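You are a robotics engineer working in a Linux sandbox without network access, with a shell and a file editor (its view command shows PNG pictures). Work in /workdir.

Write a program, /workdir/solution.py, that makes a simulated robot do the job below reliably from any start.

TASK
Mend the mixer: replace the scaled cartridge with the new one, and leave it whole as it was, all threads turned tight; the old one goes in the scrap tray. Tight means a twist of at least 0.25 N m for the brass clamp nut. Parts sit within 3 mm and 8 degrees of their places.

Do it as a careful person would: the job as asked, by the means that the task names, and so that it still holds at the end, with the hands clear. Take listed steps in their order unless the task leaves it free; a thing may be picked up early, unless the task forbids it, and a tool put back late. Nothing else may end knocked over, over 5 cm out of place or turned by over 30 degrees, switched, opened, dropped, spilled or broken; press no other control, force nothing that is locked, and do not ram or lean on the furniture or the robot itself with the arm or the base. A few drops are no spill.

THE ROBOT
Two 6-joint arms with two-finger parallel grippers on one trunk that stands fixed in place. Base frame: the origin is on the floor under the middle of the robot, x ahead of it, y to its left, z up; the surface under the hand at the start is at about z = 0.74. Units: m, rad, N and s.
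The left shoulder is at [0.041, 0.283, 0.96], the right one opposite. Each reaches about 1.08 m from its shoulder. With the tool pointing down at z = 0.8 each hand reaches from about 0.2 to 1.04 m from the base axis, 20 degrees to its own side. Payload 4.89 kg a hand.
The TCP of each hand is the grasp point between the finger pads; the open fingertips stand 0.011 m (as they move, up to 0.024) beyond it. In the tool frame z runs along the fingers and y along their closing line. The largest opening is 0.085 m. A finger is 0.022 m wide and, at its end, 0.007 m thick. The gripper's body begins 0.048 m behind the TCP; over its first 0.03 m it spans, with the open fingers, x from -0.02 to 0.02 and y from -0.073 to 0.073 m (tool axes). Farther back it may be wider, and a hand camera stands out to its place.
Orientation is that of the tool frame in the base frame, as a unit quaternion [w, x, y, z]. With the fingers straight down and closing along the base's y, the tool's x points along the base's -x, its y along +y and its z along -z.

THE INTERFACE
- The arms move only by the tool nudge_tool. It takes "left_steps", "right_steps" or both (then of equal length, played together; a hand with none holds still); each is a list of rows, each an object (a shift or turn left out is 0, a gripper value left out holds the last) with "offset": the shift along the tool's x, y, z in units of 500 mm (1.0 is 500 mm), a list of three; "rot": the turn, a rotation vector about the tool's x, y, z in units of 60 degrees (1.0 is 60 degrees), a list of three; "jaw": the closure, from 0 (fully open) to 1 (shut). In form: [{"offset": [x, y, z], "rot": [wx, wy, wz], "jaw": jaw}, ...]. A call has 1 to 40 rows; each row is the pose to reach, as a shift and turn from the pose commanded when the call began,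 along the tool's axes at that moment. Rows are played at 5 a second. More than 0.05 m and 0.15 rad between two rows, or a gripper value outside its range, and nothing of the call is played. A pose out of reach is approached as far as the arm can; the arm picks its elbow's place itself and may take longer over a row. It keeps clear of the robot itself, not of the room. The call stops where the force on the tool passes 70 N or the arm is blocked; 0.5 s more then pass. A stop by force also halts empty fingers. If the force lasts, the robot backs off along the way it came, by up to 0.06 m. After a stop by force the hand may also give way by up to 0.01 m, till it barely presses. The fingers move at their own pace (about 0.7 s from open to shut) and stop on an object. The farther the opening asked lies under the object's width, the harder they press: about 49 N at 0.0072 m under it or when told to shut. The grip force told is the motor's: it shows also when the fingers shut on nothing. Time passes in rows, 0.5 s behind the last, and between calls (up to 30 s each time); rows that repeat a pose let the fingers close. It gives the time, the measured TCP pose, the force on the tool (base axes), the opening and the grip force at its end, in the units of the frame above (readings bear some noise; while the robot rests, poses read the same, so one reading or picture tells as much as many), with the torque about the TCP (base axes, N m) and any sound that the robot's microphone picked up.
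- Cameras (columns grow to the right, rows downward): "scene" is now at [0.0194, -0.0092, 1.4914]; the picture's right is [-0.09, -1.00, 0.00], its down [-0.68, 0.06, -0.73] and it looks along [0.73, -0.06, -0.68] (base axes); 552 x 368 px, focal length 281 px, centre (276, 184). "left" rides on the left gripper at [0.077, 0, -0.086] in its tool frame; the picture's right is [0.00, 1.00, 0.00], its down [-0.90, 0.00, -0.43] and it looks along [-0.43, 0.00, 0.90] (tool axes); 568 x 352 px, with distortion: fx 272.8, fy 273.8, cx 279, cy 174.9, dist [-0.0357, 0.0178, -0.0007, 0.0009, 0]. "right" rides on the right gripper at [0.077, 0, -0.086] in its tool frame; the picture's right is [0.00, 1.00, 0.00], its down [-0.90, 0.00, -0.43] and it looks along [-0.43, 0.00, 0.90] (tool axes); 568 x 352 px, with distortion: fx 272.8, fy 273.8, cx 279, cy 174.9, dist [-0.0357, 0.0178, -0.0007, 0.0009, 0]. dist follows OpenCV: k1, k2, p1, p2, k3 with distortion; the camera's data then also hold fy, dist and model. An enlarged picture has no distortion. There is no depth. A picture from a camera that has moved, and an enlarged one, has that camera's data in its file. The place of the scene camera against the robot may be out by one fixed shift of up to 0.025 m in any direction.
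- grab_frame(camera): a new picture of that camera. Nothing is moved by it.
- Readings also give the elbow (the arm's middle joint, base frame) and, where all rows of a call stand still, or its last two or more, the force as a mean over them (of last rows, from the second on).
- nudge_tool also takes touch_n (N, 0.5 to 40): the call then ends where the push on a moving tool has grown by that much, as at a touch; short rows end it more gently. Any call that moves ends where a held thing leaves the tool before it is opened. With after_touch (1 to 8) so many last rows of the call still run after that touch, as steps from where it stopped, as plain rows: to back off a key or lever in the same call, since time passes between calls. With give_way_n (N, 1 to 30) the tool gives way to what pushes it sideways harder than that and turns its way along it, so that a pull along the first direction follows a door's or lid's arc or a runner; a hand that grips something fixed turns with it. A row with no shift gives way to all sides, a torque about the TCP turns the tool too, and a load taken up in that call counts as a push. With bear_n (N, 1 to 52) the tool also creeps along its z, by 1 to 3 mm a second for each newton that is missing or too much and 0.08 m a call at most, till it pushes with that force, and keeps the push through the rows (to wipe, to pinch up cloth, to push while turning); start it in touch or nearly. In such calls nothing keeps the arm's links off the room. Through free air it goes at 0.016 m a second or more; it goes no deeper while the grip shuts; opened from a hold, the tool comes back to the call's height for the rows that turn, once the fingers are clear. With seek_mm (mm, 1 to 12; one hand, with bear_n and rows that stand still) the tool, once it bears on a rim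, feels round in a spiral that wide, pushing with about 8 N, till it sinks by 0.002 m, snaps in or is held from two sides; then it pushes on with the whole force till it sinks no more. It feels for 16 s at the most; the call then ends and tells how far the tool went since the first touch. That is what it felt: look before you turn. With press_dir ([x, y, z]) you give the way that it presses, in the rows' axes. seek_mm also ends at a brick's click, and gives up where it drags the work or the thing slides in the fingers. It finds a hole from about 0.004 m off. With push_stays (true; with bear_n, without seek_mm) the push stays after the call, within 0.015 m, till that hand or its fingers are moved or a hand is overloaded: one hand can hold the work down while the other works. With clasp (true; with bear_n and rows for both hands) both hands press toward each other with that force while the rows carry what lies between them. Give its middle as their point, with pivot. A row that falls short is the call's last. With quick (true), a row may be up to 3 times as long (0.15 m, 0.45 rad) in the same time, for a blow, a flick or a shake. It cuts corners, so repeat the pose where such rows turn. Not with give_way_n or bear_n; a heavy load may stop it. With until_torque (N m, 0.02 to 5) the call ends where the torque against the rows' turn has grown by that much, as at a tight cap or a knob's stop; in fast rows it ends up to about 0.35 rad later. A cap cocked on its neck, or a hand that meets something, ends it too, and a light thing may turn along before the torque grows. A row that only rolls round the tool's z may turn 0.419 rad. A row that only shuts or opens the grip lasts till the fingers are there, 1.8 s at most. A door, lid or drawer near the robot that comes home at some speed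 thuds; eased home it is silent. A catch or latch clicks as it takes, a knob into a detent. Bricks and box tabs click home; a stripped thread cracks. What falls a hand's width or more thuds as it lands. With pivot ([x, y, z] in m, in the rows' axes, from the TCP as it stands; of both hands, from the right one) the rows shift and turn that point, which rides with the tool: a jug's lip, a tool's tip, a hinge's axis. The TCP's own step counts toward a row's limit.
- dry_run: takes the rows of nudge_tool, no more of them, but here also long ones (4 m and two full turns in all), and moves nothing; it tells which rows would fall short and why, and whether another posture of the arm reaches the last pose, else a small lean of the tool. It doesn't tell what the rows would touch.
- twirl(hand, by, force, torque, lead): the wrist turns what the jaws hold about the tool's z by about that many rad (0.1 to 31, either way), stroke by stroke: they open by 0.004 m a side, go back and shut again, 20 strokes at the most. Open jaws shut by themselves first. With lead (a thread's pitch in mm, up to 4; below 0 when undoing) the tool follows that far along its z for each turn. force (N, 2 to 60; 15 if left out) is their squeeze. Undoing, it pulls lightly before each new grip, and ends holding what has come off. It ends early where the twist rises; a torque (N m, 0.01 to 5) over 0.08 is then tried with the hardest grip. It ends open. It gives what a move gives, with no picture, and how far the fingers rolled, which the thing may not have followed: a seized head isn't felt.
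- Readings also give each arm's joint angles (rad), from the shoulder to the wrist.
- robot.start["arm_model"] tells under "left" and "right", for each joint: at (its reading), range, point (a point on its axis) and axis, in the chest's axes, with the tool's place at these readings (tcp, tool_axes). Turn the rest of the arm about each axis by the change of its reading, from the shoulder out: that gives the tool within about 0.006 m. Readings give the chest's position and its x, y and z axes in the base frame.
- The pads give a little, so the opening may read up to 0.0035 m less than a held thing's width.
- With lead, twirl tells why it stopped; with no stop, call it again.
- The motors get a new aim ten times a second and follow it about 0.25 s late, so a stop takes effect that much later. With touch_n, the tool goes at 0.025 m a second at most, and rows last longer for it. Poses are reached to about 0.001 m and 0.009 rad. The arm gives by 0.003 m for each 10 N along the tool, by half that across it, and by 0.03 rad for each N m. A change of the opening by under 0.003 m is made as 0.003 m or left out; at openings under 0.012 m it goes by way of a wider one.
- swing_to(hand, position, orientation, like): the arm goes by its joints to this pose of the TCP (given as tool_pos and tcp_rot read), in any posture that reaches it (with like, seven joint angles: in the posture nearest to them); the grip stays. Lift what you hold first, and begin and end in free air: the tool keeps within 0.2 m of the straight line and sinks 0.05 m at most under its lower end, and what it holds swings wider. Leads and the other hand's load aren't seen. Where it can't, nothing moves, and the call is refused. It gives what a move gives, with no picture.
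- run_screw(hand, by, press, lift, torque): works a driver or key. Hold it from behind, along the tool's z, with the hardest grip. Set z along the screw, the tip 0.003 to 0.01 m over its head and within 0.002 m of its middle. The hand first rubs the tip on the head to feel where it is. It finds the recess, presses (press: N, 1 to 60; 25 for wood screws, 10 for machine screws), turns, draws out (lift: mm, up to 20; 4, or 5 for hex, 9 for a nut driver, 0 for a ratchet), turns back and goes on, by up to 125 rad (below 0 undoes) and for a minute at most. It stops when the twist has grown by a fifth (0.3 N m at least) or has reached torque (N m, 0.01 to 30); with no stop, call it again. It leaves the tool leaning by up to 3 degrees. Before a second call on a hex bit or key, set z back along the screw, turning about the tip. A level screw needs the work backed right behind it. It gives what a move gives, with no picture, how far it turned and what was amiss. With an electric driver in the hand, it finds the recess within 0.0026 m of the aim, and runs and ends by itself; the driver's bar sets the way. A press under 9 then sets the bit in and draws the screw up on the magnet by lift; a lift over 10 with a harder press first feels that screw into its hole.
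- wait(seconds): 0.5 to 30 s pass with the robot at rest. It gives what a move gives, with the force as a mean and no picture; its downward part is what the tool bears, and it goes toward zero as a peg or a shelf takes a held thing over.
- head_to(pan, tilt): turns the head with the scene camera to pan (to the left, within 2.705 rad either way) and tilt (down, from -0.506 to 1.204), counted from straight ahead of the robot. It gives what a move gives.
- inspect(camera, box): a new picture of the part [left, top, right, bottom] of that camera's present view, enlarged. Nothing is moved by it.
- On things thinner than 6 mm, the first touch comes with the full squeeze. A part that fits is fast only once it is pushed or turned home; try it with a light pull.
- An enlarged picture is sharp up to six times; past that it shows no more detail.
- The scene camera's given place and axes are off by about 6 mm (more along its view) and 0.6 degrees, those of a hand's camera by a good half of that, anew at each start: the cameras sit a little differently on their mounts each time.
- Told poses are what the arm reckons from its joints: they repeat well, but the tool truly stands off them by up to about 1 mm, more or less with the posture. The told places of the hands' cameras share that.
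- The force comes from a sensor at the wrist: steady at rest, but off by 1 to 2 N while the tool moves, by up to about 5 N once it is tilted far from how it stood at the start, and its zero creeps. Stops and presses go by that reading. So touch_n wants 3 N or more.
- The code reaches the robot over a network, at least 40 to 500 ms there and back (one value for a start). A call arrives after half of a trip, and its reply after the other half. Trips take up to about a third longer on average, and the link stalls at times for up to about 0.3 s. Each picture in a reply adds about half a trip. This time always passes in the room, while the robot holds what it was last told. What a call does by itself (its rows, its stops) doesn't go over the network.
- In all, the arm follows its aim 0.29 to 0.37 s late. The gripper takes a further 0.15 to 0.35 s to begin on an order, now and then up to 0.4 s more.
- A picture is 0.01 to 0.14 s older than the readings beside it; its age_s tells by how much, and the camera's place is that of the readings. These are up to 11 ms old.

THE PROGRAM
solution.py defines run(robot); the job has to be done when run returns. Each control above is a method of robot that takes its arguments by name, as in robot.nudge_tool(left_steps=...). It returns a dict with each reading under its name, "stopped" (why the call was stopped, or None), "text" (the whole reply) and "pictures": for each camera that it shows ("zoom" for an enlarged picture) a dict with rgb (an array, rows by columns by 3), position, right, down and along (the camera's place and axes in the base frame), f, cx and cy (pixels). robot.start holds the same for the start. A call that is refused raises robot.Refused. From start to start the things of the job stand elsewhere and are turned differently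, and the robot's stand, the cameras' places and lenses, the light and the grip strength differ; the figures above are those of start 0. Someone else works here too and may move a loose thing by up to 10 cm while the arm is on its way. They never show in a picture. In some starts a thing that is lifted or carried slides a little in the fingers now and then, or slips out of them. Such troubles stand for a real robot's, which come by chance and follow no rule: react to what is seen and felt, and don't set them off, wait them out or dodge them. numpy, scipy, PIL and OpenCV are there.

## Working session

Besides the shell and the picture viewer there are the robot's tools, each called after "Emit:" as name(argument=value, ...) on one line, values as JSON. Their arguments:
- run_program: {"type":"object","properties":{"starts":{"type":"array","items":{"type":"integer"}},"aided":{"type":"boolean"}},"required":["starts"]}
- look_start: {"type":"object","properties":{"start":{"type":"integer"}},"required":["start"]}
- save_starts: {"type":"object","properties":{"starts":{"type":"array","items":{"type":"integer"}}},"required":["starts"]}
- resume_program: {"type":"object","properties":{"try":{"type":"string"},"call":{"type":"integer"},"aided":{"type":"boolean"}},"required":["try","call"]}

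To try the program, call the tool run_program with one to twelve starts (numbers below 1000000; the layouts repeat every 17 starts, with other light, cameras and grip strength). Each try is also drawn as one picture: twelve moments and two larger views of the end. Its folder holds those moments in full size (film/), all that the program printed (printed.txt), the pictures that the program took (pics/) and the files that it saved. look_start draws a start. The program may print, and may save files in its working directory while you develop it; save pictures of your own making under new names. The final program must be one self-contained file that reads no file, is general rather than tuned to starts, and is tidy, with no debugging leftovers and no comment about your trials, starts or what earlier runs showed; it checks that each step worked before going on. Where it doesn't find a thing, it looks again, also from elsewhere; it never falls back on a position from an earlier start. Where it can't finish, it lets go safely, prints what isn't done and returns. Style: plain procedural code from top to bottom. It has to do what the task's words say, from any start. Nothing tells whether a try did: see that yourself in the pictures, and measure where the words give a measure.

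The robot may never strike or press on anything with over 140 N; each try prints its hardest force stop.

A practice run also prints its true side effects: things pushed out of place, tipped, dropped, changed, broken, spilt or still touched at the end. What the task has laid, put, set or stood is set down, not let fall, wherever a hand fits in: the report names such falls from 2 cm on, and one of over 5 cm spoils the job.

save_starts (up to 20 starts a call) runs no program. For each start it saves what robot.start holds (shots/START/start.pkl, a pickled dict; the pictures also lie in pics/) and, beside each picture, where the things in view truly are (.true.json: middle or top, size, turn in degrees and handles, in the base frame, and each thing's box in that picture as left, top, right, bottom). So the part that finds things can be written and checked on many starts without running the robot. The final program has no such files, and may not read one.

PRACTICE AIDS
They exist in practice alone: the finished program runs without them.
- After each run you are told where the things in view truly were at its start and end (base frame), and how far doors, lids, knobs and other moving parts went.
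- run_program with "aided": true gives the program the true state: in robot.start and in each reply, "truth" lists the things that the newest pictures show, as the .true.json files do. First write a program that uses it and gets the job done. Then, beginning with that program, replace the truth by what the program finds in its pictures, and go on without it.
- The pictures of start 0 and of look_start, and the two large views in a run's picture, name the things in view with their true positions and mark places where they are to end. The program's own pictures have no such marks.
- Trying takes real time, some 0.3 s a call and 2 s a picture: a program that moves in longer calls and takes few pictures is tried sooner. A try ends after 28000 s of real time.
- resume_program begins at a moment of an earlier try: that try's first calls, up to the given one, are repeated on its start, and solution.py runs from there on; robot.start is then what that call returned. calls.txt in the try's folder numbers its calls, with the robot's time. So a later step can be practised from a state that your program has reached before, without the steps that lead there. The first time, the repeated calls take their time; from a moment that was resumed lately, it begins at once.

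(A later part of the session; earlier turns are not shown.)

```bash
cd /workdir && cat dev/p6_job.py
```

```text
# ---------------------------------------------------------------- loose parts

def user_of(name):
    return "left" if name == OLD else "right"


def free_spots(name):
    """Places on the table with room for a part and the hand, the handiest first."""
    grid = [[x, y, 0.01] for x in np.arange(-0.25, 0.03, 0.03) for y in np.arange(-0.45, 0.3, 0.03)]
    spots = carry_over(world["mixer"], grid)
    spots = spots[distances(spots, obstacles(name)) > 0.095]
    spots = [np.r_[spot[:2], TABLE] for spot in spots
             if reaches(user_of(name), hand_frame([*spot[:2], TABLE + 0.17], 0), 0.02)]
    handiest = carry_over(world["mixer"], [-0.15, 0.1, 0] if name == OLD else [0, -0.15, 0])
    return sorted(spots, key=lambda spot: apart(spot, handiest))


def plan_landing(hand, name, grasp, tilt, spots):
    """A pose in which the held part can be put on one of the spots with the hand tilted so, or None."""
    upright = (hand_frame(np.zeros(3), 0, tilt) @ grasp)[2, 2] > 0.7
    for spot in spots[:25]:
        for turn in (0, 0.8, -0.8, 1.57, -1.57, 2.3, -2.3, 0.4, -0.4, 1.2, -1.2)[0 if upright else 1:]:
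            tool = hand_frame(np.zeros(3), heading(hand, hand_frame(spot, 0)) + turn, tilt)
            lowest = carry_over(tool @ grasp, MODELS[name]["points"])[:, 2].min()
            tool = shifted(tool, spot - np.r_[middle(name, tool @ grasp)[:2], lowest])
            way = [tool, backed(tool, 0.06), shifted(tool, UP * 0.09)]
            aside, height = clearance(hand, way, WIDTH[name] + 0.02)
            if all(reaches(hand, pose, 0.004) for pose in way) and aside > 0.002 and height > -0.004 and \
                    not is_dead_end(hand, tool) and clearance(hand, [tool], WIDTH[name], (name, grasp))[0] > 0.004:
                return tool @ grasp
    return None


def proper_grips(name, wanted):
    """Grips across a part's body, the best first: hand, tool pose, width, greatest lift, tilt to put it down with.

    That tilt is None if the part can be used as it lies.  A part that is upside down is first laid
    on its side.  A fallen lever is taken with the fingertips, past its handle; it is turned about
    the handle's line, and let go while it still leans, to sink onto its underside by itself.
    """
    pose = world["places"][name]
    axis = pose[:3, 2]
    level, fallen_lever = abs(axis[2]) > 0.98, name == LEVER and axis[2] < 0.7
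    yaws = yaw_of(pose) + np.arange(24) * np.pi / 12 if level else np.arctan2(axis[1], axis[0]) + np.array([0, np.pi])
    if fallen_lever and abs(pose[2, 1]) < 0.2:
        yaws = yaw_of(pose) + np.array([0.5, -0.5]) * np.pi
    grips = []
    for hand, yaw, tilt in itertools.product(SHOULDER, yaws, (0, 0.2, 0.36, 0.52, -0.25, -0.5, -0.8, -1.05)):
        off_key = abs(wrap(yaw - yaw_of(pose))) if name in (LEVER, NEW) and level else 0
        if name == LEVER and not fallen_lever and abs(np.sin(off_key)) > 0.3:
            continue
        cost = abs(tilt) + 0.1 * abs(wrap(yaw - heading(hand, hand_frame(pose[:3, 3], 0)))) + (hand != user_of(name))
        tool, lift = hand_frame(carry_over(pose, UP * (0.024 if axis[2] > -0.5 else 0.014)), yaw, tilt), 0.018
        if fallen_lever:
            tool, lift = backed(hand_frame(carry_over(pose, UP * 0.0025), yaw, tilt), 0.014), 0.005
        if wanted and hand == user_of(name):
            if name == OLD and tilt >= 0:
                grips.append((cost, hand, tool, WIDTH[name], lift, None))
            elif tilt == 0 and axis[2] > 0.99 and off_key < 0.3:
                proper = hand_frame(carry_over(pose, UP * GRIP[name]), yaw)
                grips.append((cost + off_key, hand, proper, WIDTH[name], 0.005, None))
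        pitch = np.arctan2(axis @ direction(yaw), axis[2])
        turn = wrap(pitch + np.pi / 2) if abs(pitch) > 2.2 else pitch * (0.55 if fallen_lever else 1)
        for extra, final_tilt in ((10, tilt + turn), (20, tilt)):
            if -1.15 < final_tilt < 0.56:
                grips.append((cost + extra, hand, tool, WIDTH[name], lift, final_tilt))
    return [grip[1:] for grip in sorted(grips, key=lambda grip: grip[0])]


def pinches(name):
    """Any holds on a cramped part's body, handle or stem that have nothing else between the fingers."""
    pose = world["places"][name]
    points = [middle(name, pose)] + [carry_over(block, [-reach * half[0], 0, reach * half[2]])
                                     for block, half, _ in part_blocks(name, pose)[1:2] for reach in (0, 0.6)]
    between = np.array(list(itertools.product((-0.01, 0.01), np.linspace(-0.5, 0.5, 9), (-0.03, -0.015, 0, 0.012))))
    for hand, tilt, point in itertools.product(("right", "left"), (0, 0.35, -0.35, -0.7), points):
        for width, yaw in itertools.product((0.012, 0.03, 0.045, 0.058, 0.07), np.arange(24) * np.pi / 12):
            tool = backed(hand_frame(point, yaw, tilt), 0.008)
            if distances(carry_over(tool, between * [1, width, 1]), obstacles(name)).min() > 0.002:
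                yield hand, tool, width, 0.011, tilt


def fit_fingers(hand, tool, width, greatest_lift):
    """The tool, lifted as little as gives the fingers room round a part, and their opening; or None."""
    for lift in np.arange(0, greatest_lift, 0.002):
        grip = shifted(tool, UP * lift)
        if min(clearance(hand, [grip], width + 0.008)) < 0.001:
            continue
        way = [backed(grip, back) for back in (0, 0.012, 0.025, 0.04)]
        if not all(reaches(hand, step, 0.001) for step in way + [shifted(grip, UP * 0.04)]):
            return None
        for gap, margin in ((min(width + 0.035, OPEN), 0.006), (width + 0.012, 0.002)):
            if clearance(hand, way, gap)[0] > margin:
                return grip, gap
    return None


def plan_grip(name, grips):
    """The first grip that has room: hand, tool pose, opening, and where the part is put if it isn't used; or None."""
    pose, spots = world["places"][name], free_spots(name)
    for hand, tool, width, greatest_lift, final_tilt in grips:
        room = not is_dead_end(hand, tool) and fit_fingers(hand, tool, width, greatest_lift)
        if room and final_tilt is None:
            return hand, *room, None
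        if room:
            turned = abs(final_tilt - tilt_of(tool)) > 0.01
            choice = [spot for spot in spots if turned or apart(spot, middle(name, pose)) > 0.06]
            del world["places"][name]
            landing = plan_landing(hand, name, np.linalg.inv(room[0]) @ pose, final_tilt, choice)
            world["places"][name] = pose
            if landing is not None:
                return hand, *room, landing
    return None


def set_down(hand, landing):
    """Put the held part down by touch so that it has this pose, draw the hand back and see that it lies there."""
    name, grasp = world["load"]
    planned = tool_for(landing, grasp)
    travel(hand, shifted(planned, UP * 0.035))
    seen = measure_grasp(hand)
    tool = shifted(tool_for(landing, world["load"][1]), UP * 0.03)
    has_slid = abs(tilt_of(tool) - tilt_of(planned)) > 0.06
    if has_slid and reaches(hand, tool) and clearance(hand, [tool], OPEN)[1] > 0.025:
        move(hand, tool)
    if not feel_down(hand, tool_pose(hand)[2, 3] - TABLE):
        raise Setback(f"the {name} didn't come down on the table")
    lowest = carry_over(held_pose(hand), MODELS[name]["points"])[:, 2].min()
    if seen and lowest > TABLE + 0.014:
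        world["fixtures"]["something in the way"] = frame(np.r_[landing[:2, 3], TABLE]), [0.04, 0, lowest - TABLE], True
        raise Setback(f"something is in the way under the {name}")
    let_go(hand)
    move(hand, backed(tool_pose(hand), 0.06), 0.015)
    world["fixtures"].pop("something in the way", None)
    confirm(hand, name)


def reach_round(hand, name, tool):
    """Go the last bit to a grip, ready to stop at a touch."""
    if move(hand, tool, 0.005, touch_n=7) and np.linalg.norm(tool_pose(hand)[:3, 3] - tool[:3, 3]) > 0.003:
        forget(name)
        raise Setback(f"the fingers met something on their way to the {name}")


def approach(hand, name, tool, gap):
    """Put the open fingers round a loose part and give its pose; None if a last look shows that it lies otherwise."""
    pose, exact = world["places"][name], world["ready"]
    travel(hand, backed(tool, 0.06 if reaches(hand, backed(tool, 0.06)) else 0.04), gap)
    view = confirm(hand, name)
    if view is None:
        return None
    seen = world["places"][name]
    if exact and name == NEW and not key_in_sight(view, seen):
        world["places"][name] = seen @ frame(np.zeros(3), np.pi / 2)
        return None
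    offset = middle(name, seen) - middle(name, pose)
    turned = abs(wrap(yaw_of(seen) - yaw_of(pose))) if exact and name in (LEVER, NEW) else 0
    if np.hypot(*offset[:2]) > 0.004 or seen[:3, 2] @ pose[:3, 2] < (0.994 if exact else 0.98) or turned > 0.12:
        return None
    reach_round(hand, name, shifted(tool, offset * [1, 1, 0]))
    return frame(seen[:3, 3], yaw_of(tool)) if exact and name in (DOME, NUT) else seen


def get_hold(name, wanted):
    """Grip a wanted part for use if it lies well; else put it, or a neighbour in the way, somewhere better."""
    if is_on_mixer(name):
        world["ready"] = name == OLD
        return take_off(user_of(name), name)
    centre = middle(name, world["places"][name])
    neighbours = [other for other in loose_parts()
                  if other != name and distances(centre[None], part_blocks(other, world["places"][other]))[0] < 0.07]
    for part, pinched in [(part, False) for part in [name] + neighbours] + [(name, True)]:
        plan = plan_grip(part, pinches(part) if pinched else proper_grips(part, wanted and part == name))
        if plan:
            hand, tool, gap, landing = plan
            world["ready"] = landing is None
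            pose = approach(hand, part, tool, gap)
            if pose is not None:
                close_on(hand, part, pose, pinched)
                if not world["ready"]:
                    set_down(hand, landing)
            return
    forget(name)
    raise Setback(f"no hand can get at the {name} where it lies")


def locate(name):
    """Have the hands empty and know where all parts are; gives this one's pose."""
    if world["load"]:
        put_aside(world["busy"])
    for _ in range(12):
        lost = [part for part in world["lost_at"] if part not in world["places"]]
        if not lost:
            return world["places"][name]
        search(lost[0])
    raise GiveUp("the parts can't be told apart")


def fetch(name):
    for _ in range(20):
        if world["load"] and world["ready"]:
            return
        locate(name)
        get_hold(name, True)
    raise GiveUp(f"the {name} couldn't be taken up")


def put_down(hand, spots):
    """Put the held part on one of these spots, upright if the hand tilts that far; tells whether there was room."""
    name, grasp = world["load"]
    upright = np.arctan2(-grasp[0, 2], -grasp[2, 2])
    for tilt in (upright if -1.15 < upright < 0.56 else world["grip_tilt"], world["grip_tilt"]):
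        landing = plan_landing(hand, name, grasp, tilt, spots)
        if landing is not None:
            set_down(hand, landing)
            return True
    return False


def put_aside(hand):
    name = world["load"][0]
    if not put_down(hand, free_spots(name)):
        raise GiveUp(f"there is no room for the {name} on the table")


# ---------------------------------------------------------------- stripping the mixer

def grip_on_mixer(hand, name, yaw, tilt):
    pose = on_mixer(max(world["places"][name][2, 3] - world["mixer"][2, 3], SEAT[name]))
    tool = hand_frame(carry_over(pose, UP * GRIP[name]), yaw, tilt)
    if np.linalg.norm(tool_pose(hand)[:3, 3] - tool[:3, 3]) > 0.01:
        travel(hand, backed(tool, 0.03), min(WIDTH[name] + 0.03, OPEN))
    reach_round(hand, name, tool)
    settle(hand, tool)
    close_on(hand, name, frame(pose[:3, 3], yaw) if name in (DOME, NUT) else pose)


def pull_off(hand, name):
    start = tool_pose(hand)[2, 3]
    for _ in range(9):
        nudge(hand, 0.003)
        if tool_pose(hand)[2, 3] > start + (0.012 if name in (OLD, NEW) else 0.004):
            return
    raise Setback(f"the {name} doesn't come off")


def unscrew(hand):
    """Undo the gripped nut stroke by stroke until a light pull lifts it."""
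    for _ in range(12):
        roll(hand, -STROKE)
        start = tool_pose(hand)[2, 3]
        nudge(hand, 0.004)
        if tool_pose(hand)[2, 3] > start + 0.0025:
            return
        nudge(hand, -0.004)
        let_go(hand, 0.015)
        roll(hand, STROKE)
        close_on(hand, NUT, frame(world["places"][NUT][:3, 3], yaw_of(tool_pose(hand))))
    raise Setback("the clamp nut doesn't come off")


def take_off(hand, name):
    """Free a part from the mixer and lift it clear."""
    facing = heading(hand, hover(hand))
    if name == NUT:
        grip_on_mixer(hand, name, facing - STROKE / 2, 0)
        unscrew(hand)
    else:
        grip_on_mixer(hand, name, *((facing, 0.3) if name == OLD else (yaw_of(world["mixer"]), 0)))
        pull_off(hand, name)
    rise = 0.025 if name == OLD else hover(hand)[2, 3] - tool_pose(hand)[2, 3]
    move(hand, shifted(tool_pose(hand), UP * rise), 0.008)


def strip(name):
    """Get a part off the mixer and onto the table."""
    for _ in range(10):
        x, y, z = carry_over(np.linalg.inv(world["mixer"]) @ locate(name), MODELS[name]["points"]).T
        if not np.any((np.hypot(x, y) < 0.08) & (z > 0.07)):
            return
        get_hold(name, False)
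    raise GiveUp(f"the {name} couldn't be got off the mixer")


def locate_tray(hand):
    """Look at the tray from above; if it isn't seen whole there, from other places."""
    near = world["tray"][:3, 3] if "tray" in world else carry_over(world["mixer"], [0, 0.25, 0])
    for back, height, aside in ((0.05, 0.2, 0), (0.1, 0.28, 0), (0.1, 0.3, 0.15), (0.1, 0.3, -0.15), (0.25, 0.32, 0)):
        facing = heading(hand, hand_frame(near, 0))
        tool = hand_frame(near - direction(facing) * back + [0, aside, height], facing, 0.3)
        if reaches(hand, tool, 0.005) and clearance(hand, [tool], opening(hand), world["load"])[0] > 0.02:
            travel(hand, tool)
            if find_tray(look(hand)):
                return
    raise GiveUp("the scrap tray isn't to be seen")


def is_in_tray(pose):
    centre = middle(OLD, pose)
    return "tray" in world and apart(centre, world["tray"][:3, 3]) < 0.055 and centre[2] < TABLE + 0.035


def scrap_old_cartridge():
    hand = "left"
    if world["load"] or not is_in_tray(locate(OLD)):
        fetch(OLD)
        locate_tray(hand)
        spots = [np.zeros(3)] + [direction(k * np.pi / 2) * 0.012 for k in range(4)]
        if not put_down(hand, carry_over(world["tray"], spots)):
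            world["ready"] = False
            raise Setback("the old cartridge can't be put in the tray as it is held")
    pose = locate(OLD)
    locate_tray(hand)
    if not is_in_tray(pose):
        raise Setback("the old cartridge isn't in the tray")
    world["fixtures"]["scrap"] = frame(middle(OLD, pose)), [0.03, 0, 0.05], True
    del world["places"][OLD]
    world["lost_at"].pop(OLD, None)


# ---------------------------------------------------------------- building it up

def above_seat(hand):
    return held_pose(hand)[2, 3] - on_mixer(SEAT[world["load"][0]])[2, 3]


def offer(hand, name):
    """Line the held part up over its seat and lower it until it bears there; if it catches, feel for the way in."""
    travel(hand, hover(hand))
    seen = measure_grasp(hand)
    grasp = world["load"][1]
    x, y, turn = DITHER[world["offers"][name] % len(DITHER)]
    world["offers"][name] += 1
    for extra_tilt in (0, 0.012, 0.024, 0.036):
        start = tool_for(on_mixer(ENTRY[name] + 0.006) @ frame([x, y, 0], turn), grasp, extra_tilt)
        if reaches(hand, start):
            break
    if not seen or abs(tilt_of(start)) > 0.2 or abs(grasp[2, 3] - GRIP[name]) > 0.007 or not reaches(hand, start):
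        world["ready"] = False
        raise Setback(f"the {name} sat badly in the fingers")
    move(hand, start, 0.01)
    settle(hand, start)
    if not feel_down(hand, ENTRY[name] - SEAT[name] + 0.012):
        raise Setback(f"the {name} met nothing at its seat")
    if above_seat(hand) > PLAY[name]:
        play(hand, [np.eye(4)] * 3, bear_n=10, seek_mm=3)
    if above_seat(hand) > PLAY[name]:
        world["ready"] = world["offers"][name] % 2 == 1
        raise Setback(f"the {name} caught on an edge")


def release(hand):
    """Let go of a part on the mixer and rise clear of it."""
    let_go(hand)
    move(hand, hand_frame(hover(hand)[:3, 3], yaw_of(tool_pose(hand))), 0.01)


def press_from_above(hand, name):
    """Press on a part's top with the fingertips until it is home."""
    travel(hand, hover(hand), OPEN)
    play(hand, [np.eye(4)], {LEVER: 0.012, DOME: 0.03, NEW: 0.025}[name])
    top = on_mixer(SEAT[name] + (0.035 if name == NEW else MODELS[name]["height"]))[2, 3]
    if feel_down(hand, tool_pose(hand)[2, 3] - top - 0.016):
        push_down(hand, 48)
    move(hand, hover(hand), 0.005)


def is_home(name):
    """Seen at its seat, and, where it snaps on, last heard doing so."""
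    above = look_on_mixer(name)
    if above is None:
        forget(name)
        raise Setback(f"the {name} isn't on the mixer")
    return above < 0.0025 and (name in (NEW, NUT) or world["sounds"][-1:] == ["snap"])


def square_up(hand, name):
    """Turn the seated cartridge or lever to the middle of its play."""
    off = wrap(yaw_of(world["places"][name]) - yaw_of(world["mixer"]))
    if name in (NEW, LEVER) and abs(off) > 0.06:
        grip_on_mixer(hand, name, yaw_of(world["mixer"]), 0)
        play(hand, [frame(np.zeros(3), off * share) for share in (0.3, 0.6, 1, 1)], until_torque=0.3)
        release(hand)
        return True
    return False


def push_on(name):
    """Fit the new cartridge, the dome or the lever."""
    hand = "right"
    fetch(name)
    offer(hand, name)
    world["sounds"].clear()
    push_down(hand, 18)
    if name == NEW and above_seat(hand) > 0.006:
        world["ready"] = world["offers"][name] % 2 == 1
        raise Setback("the new cartridge's key isn't in the notch")
    release(hand)
    for attempt in range(4):
        home = is_home(name)
        if home and (attempt == 3 or not square_up(hand, name)):
            return
        if not home and attempt < 3:
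            press_from_above(hand, name)
    if world["places"][name][2, 3] > on_mixer(SEAT[name] + 0.001)[2, 3]:
        raise Setback(f"the {name} didn't go home")


def tighten(hand):
    """Run the gripped nut down and turn it on in small steps; gives the twist that four of them reached."""
    for _ in range(8):
        if roll(hand, STROKE, 0.2, until_torque=0.25):
            break
        let_go(hand, 0.015)
        roll(hand, -STROKE)
        close_on(hand, NUT, frame(world["places"][NUT][:3, 3], yaw_of(tool_pose(hand))))
    twists = [0.0] * 4
    while sorted(twists)[-4] < TWIST and len(twists) < 24:
        play(hand, [frame(np.zeros(3), 0.04)] * 4)
        twists.append(world["reading"][hand + "_torque"][2])
    return sorted(twists)[-4]


def screw_on_nut():
    hand = "right"
    fetch(NUT)
    offer(hand, NUT)
    let_go(hand, 0.015)
    facing = heading(hand, hover(hand))
    move(hand, hand_frame(on_mixer(tool_pose(hand)[2, 3] - world["mixer"][2, 3])[:3, 3], facing + STROKE / 2))
    grip_on_mixer(hand, NUT, facing + STROKE / 2, 0)
    feel_down(hand, 0.005)
    twist = tighten(hand)
    release(hand)
    if not is_home(NUT) or twist < TIGHT:
        raise Setback("the clamp nut didn't come tight on its seat")


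# ---------------------------------------------------------------- the job

def survey():
    hand = "right"
    find_mixer(hand)
    travel(hand, aim(hand, on_mixer(0)[:3, 3], 0.45, 0.3, yaw_of(world["mixer"])))
    view = look(hand)
    find_leaflet(view)
    find_tray(view)
    calibrate(hand)
    world["lost_at"][NEW] = on_mixer(0)[:3, 3] + [0, -0.14, 0.1]


def back_off():
    """Lift the hand gently clear; if what it holds doesn't come along, let go of that."""
    hand = world["busy"]
    level = TABLE + 0.1
    if "mixer" in world and is_at_mixer(hand):
        level = hover(hand)[2, 3]
        if world["load"] and world["load"][0] == NUT and above_seat(hand) < 0.007:
            let_go(hand)
    rise = min(level - tool_pose(hand)[2, 3], 0.1)
    if rise > 0.001 and move(hand, shifted(tool_pose(hand), UP * rise), 0.005, touch_n=30):
        nudge(hand, -0.008)
        if world["load"]:
            name = world["load"][0]
            let_go(hand)
            forget(name)
        raise Setback("the hand was held down")


def persist(step, *arguments):
    for attempt in range(10):
        try:
            if attempt:
                back_off()
            return step(*arguments)
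        except Setback as trouble:
            print("Trying again:", trouble)
    raise GiveUp("it went wrong too often")


def leave():
    """Put down whatever is held and take the hand clear."""
    back_off()
    if world["load"]:
        put_aside(world["busy"])
    rest(world["busy"])


def run(robot):
    world.clear()
    world.update(robot=robot, reading=robot.start, cameras={}, fixtures={}, places={}, lost_at={}, sounds=[],
                 offers=dict.fromkeys(SHAPES, 0), searches=dict.fromkeys(SHAPES, 0), dead_ends=[], knocks=0,
                 load=None, ready=False, busy="right", rest_force=0.0)
    for hand in SHOULDER:
        picture = robot.start["pictures"][hand]
        height, width = picture["rgb"].shape[:2]
        lens = camera_of(picture, np.zeros(6))
        world["cameras"][hand] = dict(
            lens=lens, mount=np.linalg.inv(tool_pose(hand)) @ lens["pose"], size=np.array([width, height]),
            grey=np.median(picture["rgb"][:height // 2, width // 4:-width // 4], (0, 1)), correction=np.zeros(6))

    steps = [("find the mixer", survey),
             ("take off the lever", strip, LEVER),
             ("take off the dome cover", strip, DOME),
             ("undo the clamp nut", strip, NUT),
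             ("put the old cartridge in the scrap tray", scrap_old_cartridge),
             ("fit the new cartridge", push_on, NEW),
             ("tighten the clamp nut", screw_on_nut),
             ("fit the dome cover", push_on, DOME),
             ("fit the lever", push_on, LEVER)]
    try:
        while steps:
            persist(*steps[0][1:])
            print("Done:", steps.pop(0)[0])
    except GiveUp as reason:
        print(f"Stopped, as {reason}. Not done: " + "; ".join(step[0] for step in steps))
    try:
        persist(leave)
    except GiveUp as reason:
        print(f"The hands aren't clear, as {reason}")
```

```bash
cd /workdir && python3 -c "
from PIL import Image, ImageDraw
import glob
names=['173','176','180','183','186','190','197','200','206','209','214','219']
W,H=426,264
sheet=Image.new('RGB',(W*3,H*4))
for i,n in enumerate(names):
    im=Image.open(f'runs/032_start202/pics/{n}_zoom.png').convert('RGB').resize((W,H))
    ImageDraw.Draw(im).text((4,4),n,fill=(255,255,0))
    sheet.paste(im,((i%3)*W,(i//3)*H))
sheet.save('/tmp/s202.png')
"; grep -n "def find_tray" -A45 solution.py; grep -n "def confirm" -A25 solution.py
```

```text
704:def find_tray(view):
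705-    """Note the red tray's place, if it is seen whole."""
706-    for blob in blobs((view["red"] > 0.6) & (view["blue"] < -0.4), 300):
707-        rim = unproject(view, blob, TABLE + 0.018)[:, :2]
708-        centre, sides, angle = cv2.minAreaRect(rim.astype(np.float32))
709-        if np.allclose(sorted(sides), [0.1, 0.132], atol=0.02):
710-            tray = world["tray"] = frame([*centre, TABLE + 0.004], np.radians(angle))
711-            for k in range(4):
712-                wall = tray @ frame(np.zeros(3), k * np.pi / 2) @ frame([sides[k % 2] / 2 - 0.004, 0, 0.007])
713-                world["fixtures"][f"tray wall {k}"] = wall, [0.004, sides[1 - k % 2] / 2, 0.011], False
714-            return True
715-    return False
716-
717-
718-def calibrate(hand):
719-    """Find the lever's exact place and the camera's error on its mount from several views of the dots."""
720-    sights = []
721-    for tilt, back, turn in ((0.4, 0.12, 0), (0.5, 0.07, 0), (0, 0.028, -1.5), (0, 0.028, 1.5), (0, 0.028, None),
722-                             (0, -0.002, None)):
723-        top = on_mixer(SEAT[LEVER] + DOTS[0, 2])
724-        yaw = yaw_of(top) if turn is None else heading(hand, hand_frame(top[:3, 3], 0)) + turn
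725-        travel(hand, backed(hand_frame(top[:3, 3], yaw, tilt), back))
726-        view = look(hand, top[:3, 3], 0.03 + back / 10)
727-        for dots in find_dots(view, top[2, 3])[:1]:
728-            sights.append((view["picture"], dots, 0.0005 if tilt else 0.00015))
729-        if len(sights) < 2:
730-            if not sights:
731-                raise Setback("the lever's dots aren't where they were seen")
732-            note_mixer(lever_from_dots(view, sights[0][1], top[2, 3]))
733-            continue
734-
735-        def misfit(guess):
736-            terms = [guess[:3] / 0.004, guess[3:6] / 0.007, [(guess[8] - TABLE - SEAT[LEVER]) / 0.0015]]
737-            points = carry_over(frame(guess[6:9], guess[9]), DOTS)
738-            for picture, dots, tolerance in sights:
739-                lens = camera_of(picture, guess[:6])
740-                error = (project(lens, points) - dots) / lens["f"] * np.linalg.norm(lens["pose"][:3, 3] - points[0])
741-                terms += [error.mean(0) / tolerance, (error[0] - error[1]) / 0.00002]
742-            return np.concatenate(terms)
743-
744-        lever = on_mixer(SEAT[LEVER])
745-        solution = least_squares(misfit, np.r_[np.zeros(6), lever[:3, 3], yaw_of(lever)], x_scale=0.001)
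746-        world["cameras"][hand]["correction"] = solution.x[:6]
747-        note_mixer(frame(solution.x[6:9], solution.x[9]))
748-    if len(sights) < 5 or solution.cost > 150:
749-        raise Setback("the views of the lever don't agree")
919:def confirm(hand, name):
920-    """Look at a loose part again and note its place; if it isn't there, it counts as lost."""
921-    pose = world["places"][name]
922-    view = look(hand, middle(name, pose), 0.085 if name == LEVER else 0.055)
923-    guesses = [pose @ frame(np.zeros(3), spin) for spin in ((0, -0.4, 0.4, 0.8) if name in (NEW, OLD) else (0,))]
924-    if name == LEVER and lean_of(pose) < 0.8:
925-        z = pose[2, 3] + DOTS[0, 2]
926-        guesses = [lever_from_dots(view, dots, z) for dots in find_dots(view, z)] + guesses * bool(lean_of(pose) > 0.12)
927-    freedom = np.array([0.01, 0.01, 0.002, 0.04, 0.04, 0.3])
928-    score, pose = fit([view], name, guesses, 0.015, freedom, tries=4) if guesses else (0, pose)
929-    if score and lean_of(pose) < 0.12 and abs(pose[2, 3] - TABLE) < 0.006 and hand == "right":
930-        standing = frame([*pose[:2, 3], TABLE], yaw_of(pose))
931-        score, pose = fit([view], name, [standing], 0.004, freedom * [1, 1, 0.1, 0.01, 0.01, 1])
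932-    if score > SEEN and has_its_colour(view, name, pose):
933-        world["places"][name] = pose
934-        return view
935-    forget(name)
936-    return None
937-
938-
939-def match_dots(view, pose):
940-    """The lever's pose shifted and spun so that its dots lie where they are seen; None if they aren't seen."""
941-    for dots in find_dots(view, carry_over(pose, DOTS)[0, 2]):
942-        change = least_squares(lambda x: (project(view, carry_over(pose @ frame(x[:3], x[3]), DOTS)) - dots).ravel(),
943-                               np.zeros(4)).x
944-        if np.linalg.norm(change[:3]) < 0.02:
```

View /tmp/s202.png

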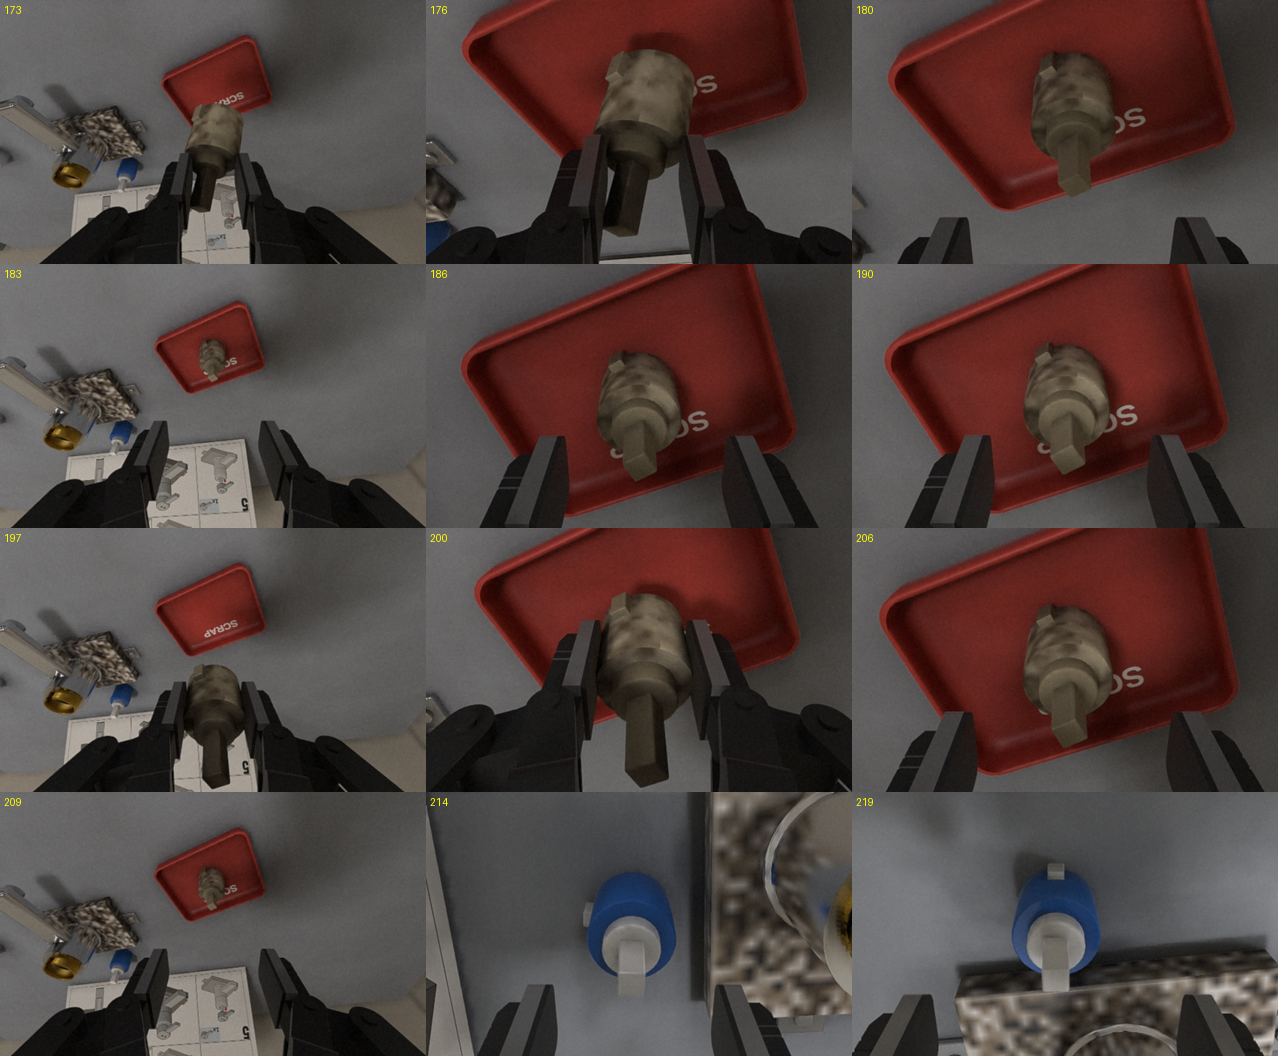

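```bash
cd /workdir && ls dev && cat dev/mk.sh && cat dev/dbg.py && grep -n "def middle" -A6 solution.py && grep -n "def measure_grasp" -A45 solution.py && grep -n "def let_go" -A20 solution.py
```

```text
brief.sh
cal0.py
calx.pkl
cfg.py
data.py
dbg.py
e1.py
e10.py
e11.py
e12.py
e2.py
e3.py
e4.py
e5.py
e6.py
e7.py
e8.py
e9.py
ed.py
ev.py
ev2.py
inj.py
leaf.pkl
lib0.py
mk.sh
mont.py
nat.py
p0_head.py
p1_geom.py
p2_vis.py
p3_plan.py
p4_motion.py
p5_find.py
p6_job.py
sum.sh
t1.py
t_acc.py
t_cal.py
t_cand.py
t_dots.py
t_hand.py
t_leaf.py
t_on.py
t_perch.py
t_plan.py
t_sc.py
t_sc2.py
t_st.py
t_st2.py
t_st3.py
t_st4.py
t_tray.py
tune.py
x_nut.py
x_tight.py
#!/bin/bash
cd /workdir/dev; cat p0_head.py p1_geom.py p2_vis.py p3_plan.py p4_motion.py p5_find.py p6_job.py "$@" > /workdir/solution.py; python -m py_compile /workdir/solution.py && wc -l /workdir/solution.py

# ================= development hooks (not part of the final program)
import pickle, time, traceback, sys
np.set_printoptions(precision=4, suppress=True, linewidth=200)
_D = dict(data=[], truth={}, n=0, calls=0)
_NAMES = {'tap lever': LEVER, 'dome cover': DOME, 'brass clamp nut': NUT, 'new cartridge': NEW, 'scaled cartridge': OLD}
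def _stack():
    f = sys._getframe(2); out = []
    while f and f.f_code.co_name not in ('persist', 'run'):
        if not f.f_code.co_name.startswith(('_', '<')): out.append(f.f_code.co_name)
        f = f.f_back
    return '<'.join(out[:4])
class _Proxy:
    def __init__(s, r): s.r = r; s.start = r.start; s.Refused = r.Refused
    def nudge_tool(s, **k):
        if 'seek_mm' in k: print('     SEEK')
        r = s.r.nudge_tool(**k); h = 'left' if 'left_steps' in k else 'right'; _D['calls'] += 1
        old = world['reading']; world['reading'] = r; T = tool_pose(h); world['reading'] = old
        ex = [l for l in r['text'].split('\n') if not l.startswith(('t:', 'left_', 'right_', 'chest', 'head pan', 'right joints', 'left joints', 'truth', 'stopped'))]
        print(f"#{_D['calls']} [{r['t']:.0f}] {_stack()[5:]} {h[0]} {T[:3,3]} y{np.degrees(yaw_of(T)):.1f} t{np.degrees(tilt_of(T)):.1f} F{r[h+'_contact_force']} Tz{r[h+'_torque'][2]} w{r[h+'_grip_width']} {(r['stopped'] or '').split('hand):')[-1].split(';')[0][:70]} {' | '.join(ex)[:200]}")
        return r
    def inspect(s, **k):
        r = s.r.inspect(**k); h = k['camera']; _D['calls'] += 1
        for o in r.get('truth', []):
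            if o['name'] in _NAMES and 'centre' in o: _D['truth'][_NAMES[o['name']]] = o
        pic = dict(r['pictures']['zoom']); pic['jpg'] = cv2.imencode('.jpg', pic.pop('rgb'), [1, 96])[1]
        c = world['cameras'][h]
        _D['data'].append(dict(tag=_stack()[5:], call=_D['calls'], hand=h, pic=pic, truth=r.get('truth'), tool=tool_pose(h), w=opening(h), grey=c['grey'], fix=c['correction'].copy(), fits=[],
            world={k: pickle.loads(pickle.dumps(world.get(k))) for k in ('mixer', 'places', 'fixtures', 'load')}))
        return r
_fit = fit
def fit(view, name, guesses, *a, **k):
    t0 = time.process_time(); s, T = _fit(view, name, guesses, *a, **k); o = _D['truth'].get(name)
    _D['data'][-1]['fits'].append((name, s, T))
    print(f"     fit#{len(_D['data'])-1} {_stack()} {name} n={len(view)} {time.process_time()-t0:.0f}s s={s:.2f} p={T[:3,3]} c={carry_over(T, [-0.0325 * (name == LEVER), 0, MODELS[name]['height'] / 2 + 0.004 * (name == LEVER)])} yaw={np.degrees(yaw_of(T)):.1f} lean={np.degrees(lean_of(T)):.1f}", f"TRUE {o['centre']} z0={o['foot_top_z'][0]} yaw={np.degrees(wrap(np.radians(o['yaw']+90))):.0f} tilt={o['tilt']}" if o else '')
    return s, T
_offer = offer
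def offer(hand, name):
    try: _offer(hand, name)
    finally:
        if world['load']: g = world['load'][1]; print(f"     OFFER {name} above={above_seat(hand)*1e3:.1f} grasp={g[:3,3]*1e3} tilt={np.degrees(np.arctan2(-g[0,2],-g[2,2])):.1f} spin={np.degrees(np.arctan2(g[1,0],g[1,1])):.1f}")
_lom = look_on_mixer
def look_on_mixer(name):
    r = _lom(name); print(f"     ONMIXER {name} {r if r is None else (round(r*1e3,2), round(np.degrees(yaw_of(world['places'][name])),1))} true {_D['truth'].get(name, {}).get('yaw')} {world['sounds']}"); return r
_cal = calibrate
def calibrate(hand):
    _cal(hand); print('     CAL', world['cameras'][hand]['correction'], world['mixer'][:3, 3], np.degrees(yaw_of(world['mixer'])), {k: v[0][:3, 3] for k, v in world['fixtures'].items() if k == 'leaflet'}, world.get('tray', np.eye(4))[:3, 3])
_run = run
def run(robot):
    try: _run(_Proxy(robot))
    except Exception: print('CRASH', traceback.format_exc())
    pickle.dump(_D['data'], open('data.pkl', 'wb'))
    print('END' + ' ' * 2500)
141:def middle(name, pose):
142-    return carry_over(pose, UP * MODELS[name]["wall"].mean())
143-
144-
145-def outline(name, pose, eye):
146-    """The edge points of a part that are seen from the eye, and their tangents."""
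147-    model = MODELS[name]
949:def measure_grasp(hand):
950-    """See how the part really sits in the fingers; tells whether it was seen."""
951-    name, grasp = world["load"]
952-    tool = tool_pose(hand)
953-    view = look(hand, middle(name, tool @ grasp), 0.05)
954-    spins = (0, -0.15, 0.15, -0.3, 0.3) if len(MODELS[name]["bars"]) else (0,)
955-    guesses = [tool @ frame([0, 0, sunk], 0, tilt) @ grasp @ frame(np.zeros(3), spin)
956-               for sunk in np.arange(5) * 0.007 for tilt in (0, -0.15, 0.15, -0.3, 0.3) for spin in spins]
957-    score, pose = fit([view], name, guesses, 0.008, np.array([0.003, 0.001, 0.003, 0.01, 0.08, 0.1]), tool[:3, :3], 6)
958-    if name == LEVER and lean_of(pose) < 0.4:
959-        pose = match_dots(view, pose)
960-    if score < SEEN or pose is None:
961-        return False
962-    world["load"] = name, np.linalg.inv(tool) @ pose
963-    return True
964-
965-
966-def look_on_mixer(name):
967-    """Look at a part on the mixer from the front; gives its height above its seat, or None if it isn't there."""
968-    hand, seat = "right", on_mixer(SEAT[name])
969-    travel(hand, backed(hand_frame(carry_over(seat, UP * GRIP[name]), yaw_of(seat), 0.45), 0.065), OPEN)
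970-    view = look(hand, middle(name, seat), 0.045)
971-    guesses = [shifted(seat, UP * rise) for rise in (0, 0.004, 0.008, 0.013, 0.02)]
972-    score, pose = fit([view], name, guesses, 0.001, np.array([0.0001, 0.0001, 0.005, 0.01, 0.01, 0.1]), tries=5)
973-    dotted = match_dots(view, pose) if name == LEVER else pose
974-    if score < 0.75 * SEEN or dotted is None or not has_its_colour(view, name, pose):
975-        return None
976-    pose = pose @ frame(np.zeros(3), yaw_of(dotted) - yaw_of(pose))
977-    world["places"][name] = pose
978-    return pose[2, 3] - seat[2, 3] + max(lean_of(pose) - 0.05, 0) * WIDTH[name]
979-
980-
981-# ---------------------------------------------------------------- loose parts
982-
983-def user_of(name):
984-    return "left" if name == OLD else "right"
985-
986-
987-def free_spots(name):
988-    """Places on the table with room for a part and the hand, the handiest first."""
989-    grid = [[x, y, 0.01] for x in np.arange(-0.25, 0.03, 0.03) for y in np.arange(-0.45, 0.3, 0.03)]
990-    spots = carry_over(world["mixer"], grid)
991-    spots = spots[distances(spots, obstacles(name)) > 0.095]
992-    spots = [np.r_[spot[:2], TABLE] for spot in spots
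993-             if reaches(user_of(name), hand_frame([*spot[:2], TABLE + 0.17], 0), 0.02)]
994-    handiest = carry_over(world["mixer"], [-0.15, 0.1, 0] if name == OLD else [0, -0.15, 0])
568:def let_go(hand, wider=0.02):
569-    name, grasp = world["load"]
570-    world["load"], world["places"][name] = None, tool_pose(hand) @ grasp
571-    play(hand, [np.eye(4)], max(WIDTH[name], opening(hand)) + wider)
572-
573-
574-def held_pose(hand):
575-    return tool_pose(hand) @ world["load"][1]
576-
577-
578-def tool_for(pose, grasp, extra_tilt=0.0):
579-    """The tool pose that puts a held part at this pose."""
580-    tool = pose @ np.linalg.inv(grasp)
581-    tool = hand_frame(tool[:3, 3], yaw_of(tool), tilt_of(tool) + extra_tilt)
582-    return shifted(tool, pose[:3, 3] - (tool @ grasp)[:3, 3])
583-
584-
585-def feel_down(hand, depth):
586-    """Lower the hand until it touches; tells whether it did."""
587-    world["rest_force"] = world["reading"][hand + "_contact_force"][2]
588-    return move(hand, shifted(tool_pose(hand), -UP * depth), 0.0025, touch_n=4)
```

```bash
cd /workdir && dev/mk.sh dbg.py
```

```text
1553 /workdir/solution.py
```

Emit:
run_program(starts=[202], aided=true)

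```text
start 202: the program ran to its end; ended at 509 s after 306 calls; force stops 0; side effects: none; picture: runs/033_start202/film.png
truly, at the start (base frame, m): new cartridge middle [0.735, -0.067, 0.773], turned 84.0 degrees; dome cover middle [0.65, -0.09, 0.841], turned -90.0 degrees; tap lever middle [0.618, -0.09, 0.881], turned -90.0 degrees; scrap tray top [0.607, 0.146, 0.744], turned -79.0 degrees; scrap tray middle [0.607, 0.146, 0.751], turned -79.0 degrees
truly, at the end (base frame, m): new cartridge middle [0.649, -0.09, 0.851], turned -90.0 degrees; dome cover middle [0.65, -0.09, 0.841], turned -90.0 degrees; tap lever middle [0.618, -0.09, 0.881], turned -90.0 degrees; scaled cartridge middle [0.605, 0.144, 0.777], turned -74.0 degrees; scrap tray top [0.607, 0.146, 0.744], turned -79.0 degrees; scrap tray middle [0.607, 0.146, 0.751], turned -79.0 degrees
```

```bash
cd /workdir && cp v2_solution.py solution.py && md5sum solution.py && grep -n "Done\|Trying" runs/033_start202/printed.txt && sed -n '/Done: undo the clamp nut/,/Done: put the old/p' runs/033_start202/printed.txt | cut -c1-260
```

```text
de4f4843f8ae2311fa7e30f19b145f28  solution.py
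21:Done: find the mixer
47:Trying again: something is in the way under the lever
58:Done: take off the lever
77:Done: take off the dome cover
128:Done: undo the clamp nut
155:Done: put the old cartridge in the scrap tray
190:Done: fit the new cartridge
248:Done: tighten the clamp nut
275:Done: fit the dome cover
319:Done: fit the lever
Done: undo the clamp nut
#132 [204] move<travel<rest r [ 0.5001 -0.4206  1.0399] y-0.0 t-0.2 F[-0.6, -0.3, -0.7] Tz-0.01 w0.0853  
#133 [205] move<travel<rest r [ 0.5002 -0.4204  1.0399] y-0.0 t0.2 F[0.0, -0.3, -0.7] Tz-0.01 w0.0853  
#134 [208] move<travel<grip_on_mixer l [ 0.6417 -0.086   0.8918] y-31.0 t17.0 F[0.3, 0.6, -1.0] Tz-0.01 w0.0653  
#135 [209] move<travel<grip_on_mixer l [ 0.6429 -0.0858  0.8911] y-31.0 t17.6 F[0.2, 0.5, -0.3] Tz-0.02 w0.0653  
#136 [210] move<reach_round<grip_on_mixer l [ 0.6502 -0.0899  0.8626] y-31.0 t17.1 F[0.0, 0.4, -0.5] Tz0.0 w0.0653  
#137 [212] settle<grip_on_mixer<take_off l [ 0.649  -0.09    0.8627] y-31.0 t17.1 F[0.1, 0.5, -0.6] Tz-0.01 w0.0653  
#138 [213] settle<grip_on_mixer<take_off l [ 0.6498 -0.09    0.8626] y-31.0 t17.1 F[0.0, 0.3, -0.3] Tz0.01 w0.0653  
#139 [215] close_on<grip_on_mixer<take_off l [ 0.6497 -0.0901  0.8628] y-31.0 t17.1 F[-0.4, 0.3, -0.5] Tz0.05 w0.0343  
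#140 [216] nudge<pull_off<take_off l [ 0.6497 -0.0901  0.8628] y-31.0 t17.1 F[-1.0, 0.9, -8.6] Tz-0.02 w0.0343  
#141 [218] nudge<pull_off<take_off l [ 0.6501 -0.0904  0.8638] y-31.0 t16.8 F[-1.8, 1.1, -16.1] Tz-0.01 w0.0343  
#142 [219] nudge<pull_off<take_off l [ 0.6503 -0.0904  0.8667] y-31.0 t16.8 F[-2.6, 1.4, -16.6] Tz0.01 w0.0343  
#143 [220] nudge<pull_off<take_off l [ 0.6504 -0.0906  0.8701] y-31.0 t16.8 F[-2.3, 1.2, -17.2] Tz-0.02 w0.0343  
#144 [222] nudge<pull_off<take_off l [ 0.6498 -0.0905  0.8817] y-31.0 t17.3 F[0.0, 0.6, -1.2] Tz-0.01 w0.0343  
#145 [223] move<take_off<get_hold l [ 0.6498 -0.0909  0.9032] y-31.0 t17.2 F[-0.2, 0.2, -1.5] Tz-0.01 w0.0343  
#146 [226] move<travel<locate_tray l [0.5517 0.1496 0.9439] y-15.5 t16.9 F[-0.1, 0.2, -1.2] Tz0.0 w0.0343  
#147 [227] move<travel<locate_tray l [0.5518 0.1488 0.9446] y-15.1 t17.4 F[0.0, 0.5, -1.5] Tz-0.01 w0.0343  
#149 [229] move<travel<set_down l [0.6031 0.1462 0.8693] y-14.0 t17.3 F[-0.1, 0.2, -0.9] Tz0.01 w0.0343  
#150 [231] move<travel<set_down l [0.6018 0.1469 0.8242] y-14.0 t17.1 F[0.0, 0.3, -0.9] Tz0.0 w0.0343  
     fit#22 measure_grasp<set_down<put_down<scrap_old_cartridge old cartridge n=1 0s s=0.44 p=[0.5976 0.1494 0.7829] c=[0.5989 0.149  0.8038] yaw=16.9 lean=3.7 TRUE [0.601, 0.147, 0.812] z0=0.779 yaw=17 tilt=0
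#152 [232] move<set_down<put_down l [0.605  0.1448 0.8158] y-14.6 t20.5 F[0.0, 0.5, -1.5] Tz-0.01 w0.0343  
#153 [235] move<feel_down<set_down l [0.6053 0.1447 0.7897] y-14.6 t20.5 F[0.2, 0.0, -0.5] Tz-0.01 w0.0343  the force on the tool changed by as much as was asked 
#154 [237] let_go<set_down<put_down l [0.6053 0.1447 0.7897] y-14.6 t20.5 F[0.0, 0.3, -0.7] Tz-0.01 w0.0551  
#155 [238] move<set_down<put_down l [0.5846 0.1494 0.8462] y-14.6 t20.5 F[0.1, 0.3, -1.2] Tz-0.02 w0.0551  
     fit#23 confirm<set_down<put_down<scrap_old_cartridge old cartridge n=1 0s s=0.51 p=[0.6013 0.1469 0.7482] c=[0.6014 0.1469 0.7692] yaw=16.6 lean=0.2 TRUE [0.605, 0.144, 0.777] z0=0.744 yaw=16 tilt=0
#157 [240] move<travel<locate_tray l [0.5535 0.1588 0.9435] y-14.2 t17.6 F[0.3, 0.2, -1.3] Tz-0.02 w0.0551  
#158 [241] move<travel<locate_tray l [0.5544 0.1588 0.9437] y-14.2 t17.2 F[-0.1, 0.3, -1.2] Tz-0.02 w0.0551  
Done: put the old cartridge in the scrap tray
```

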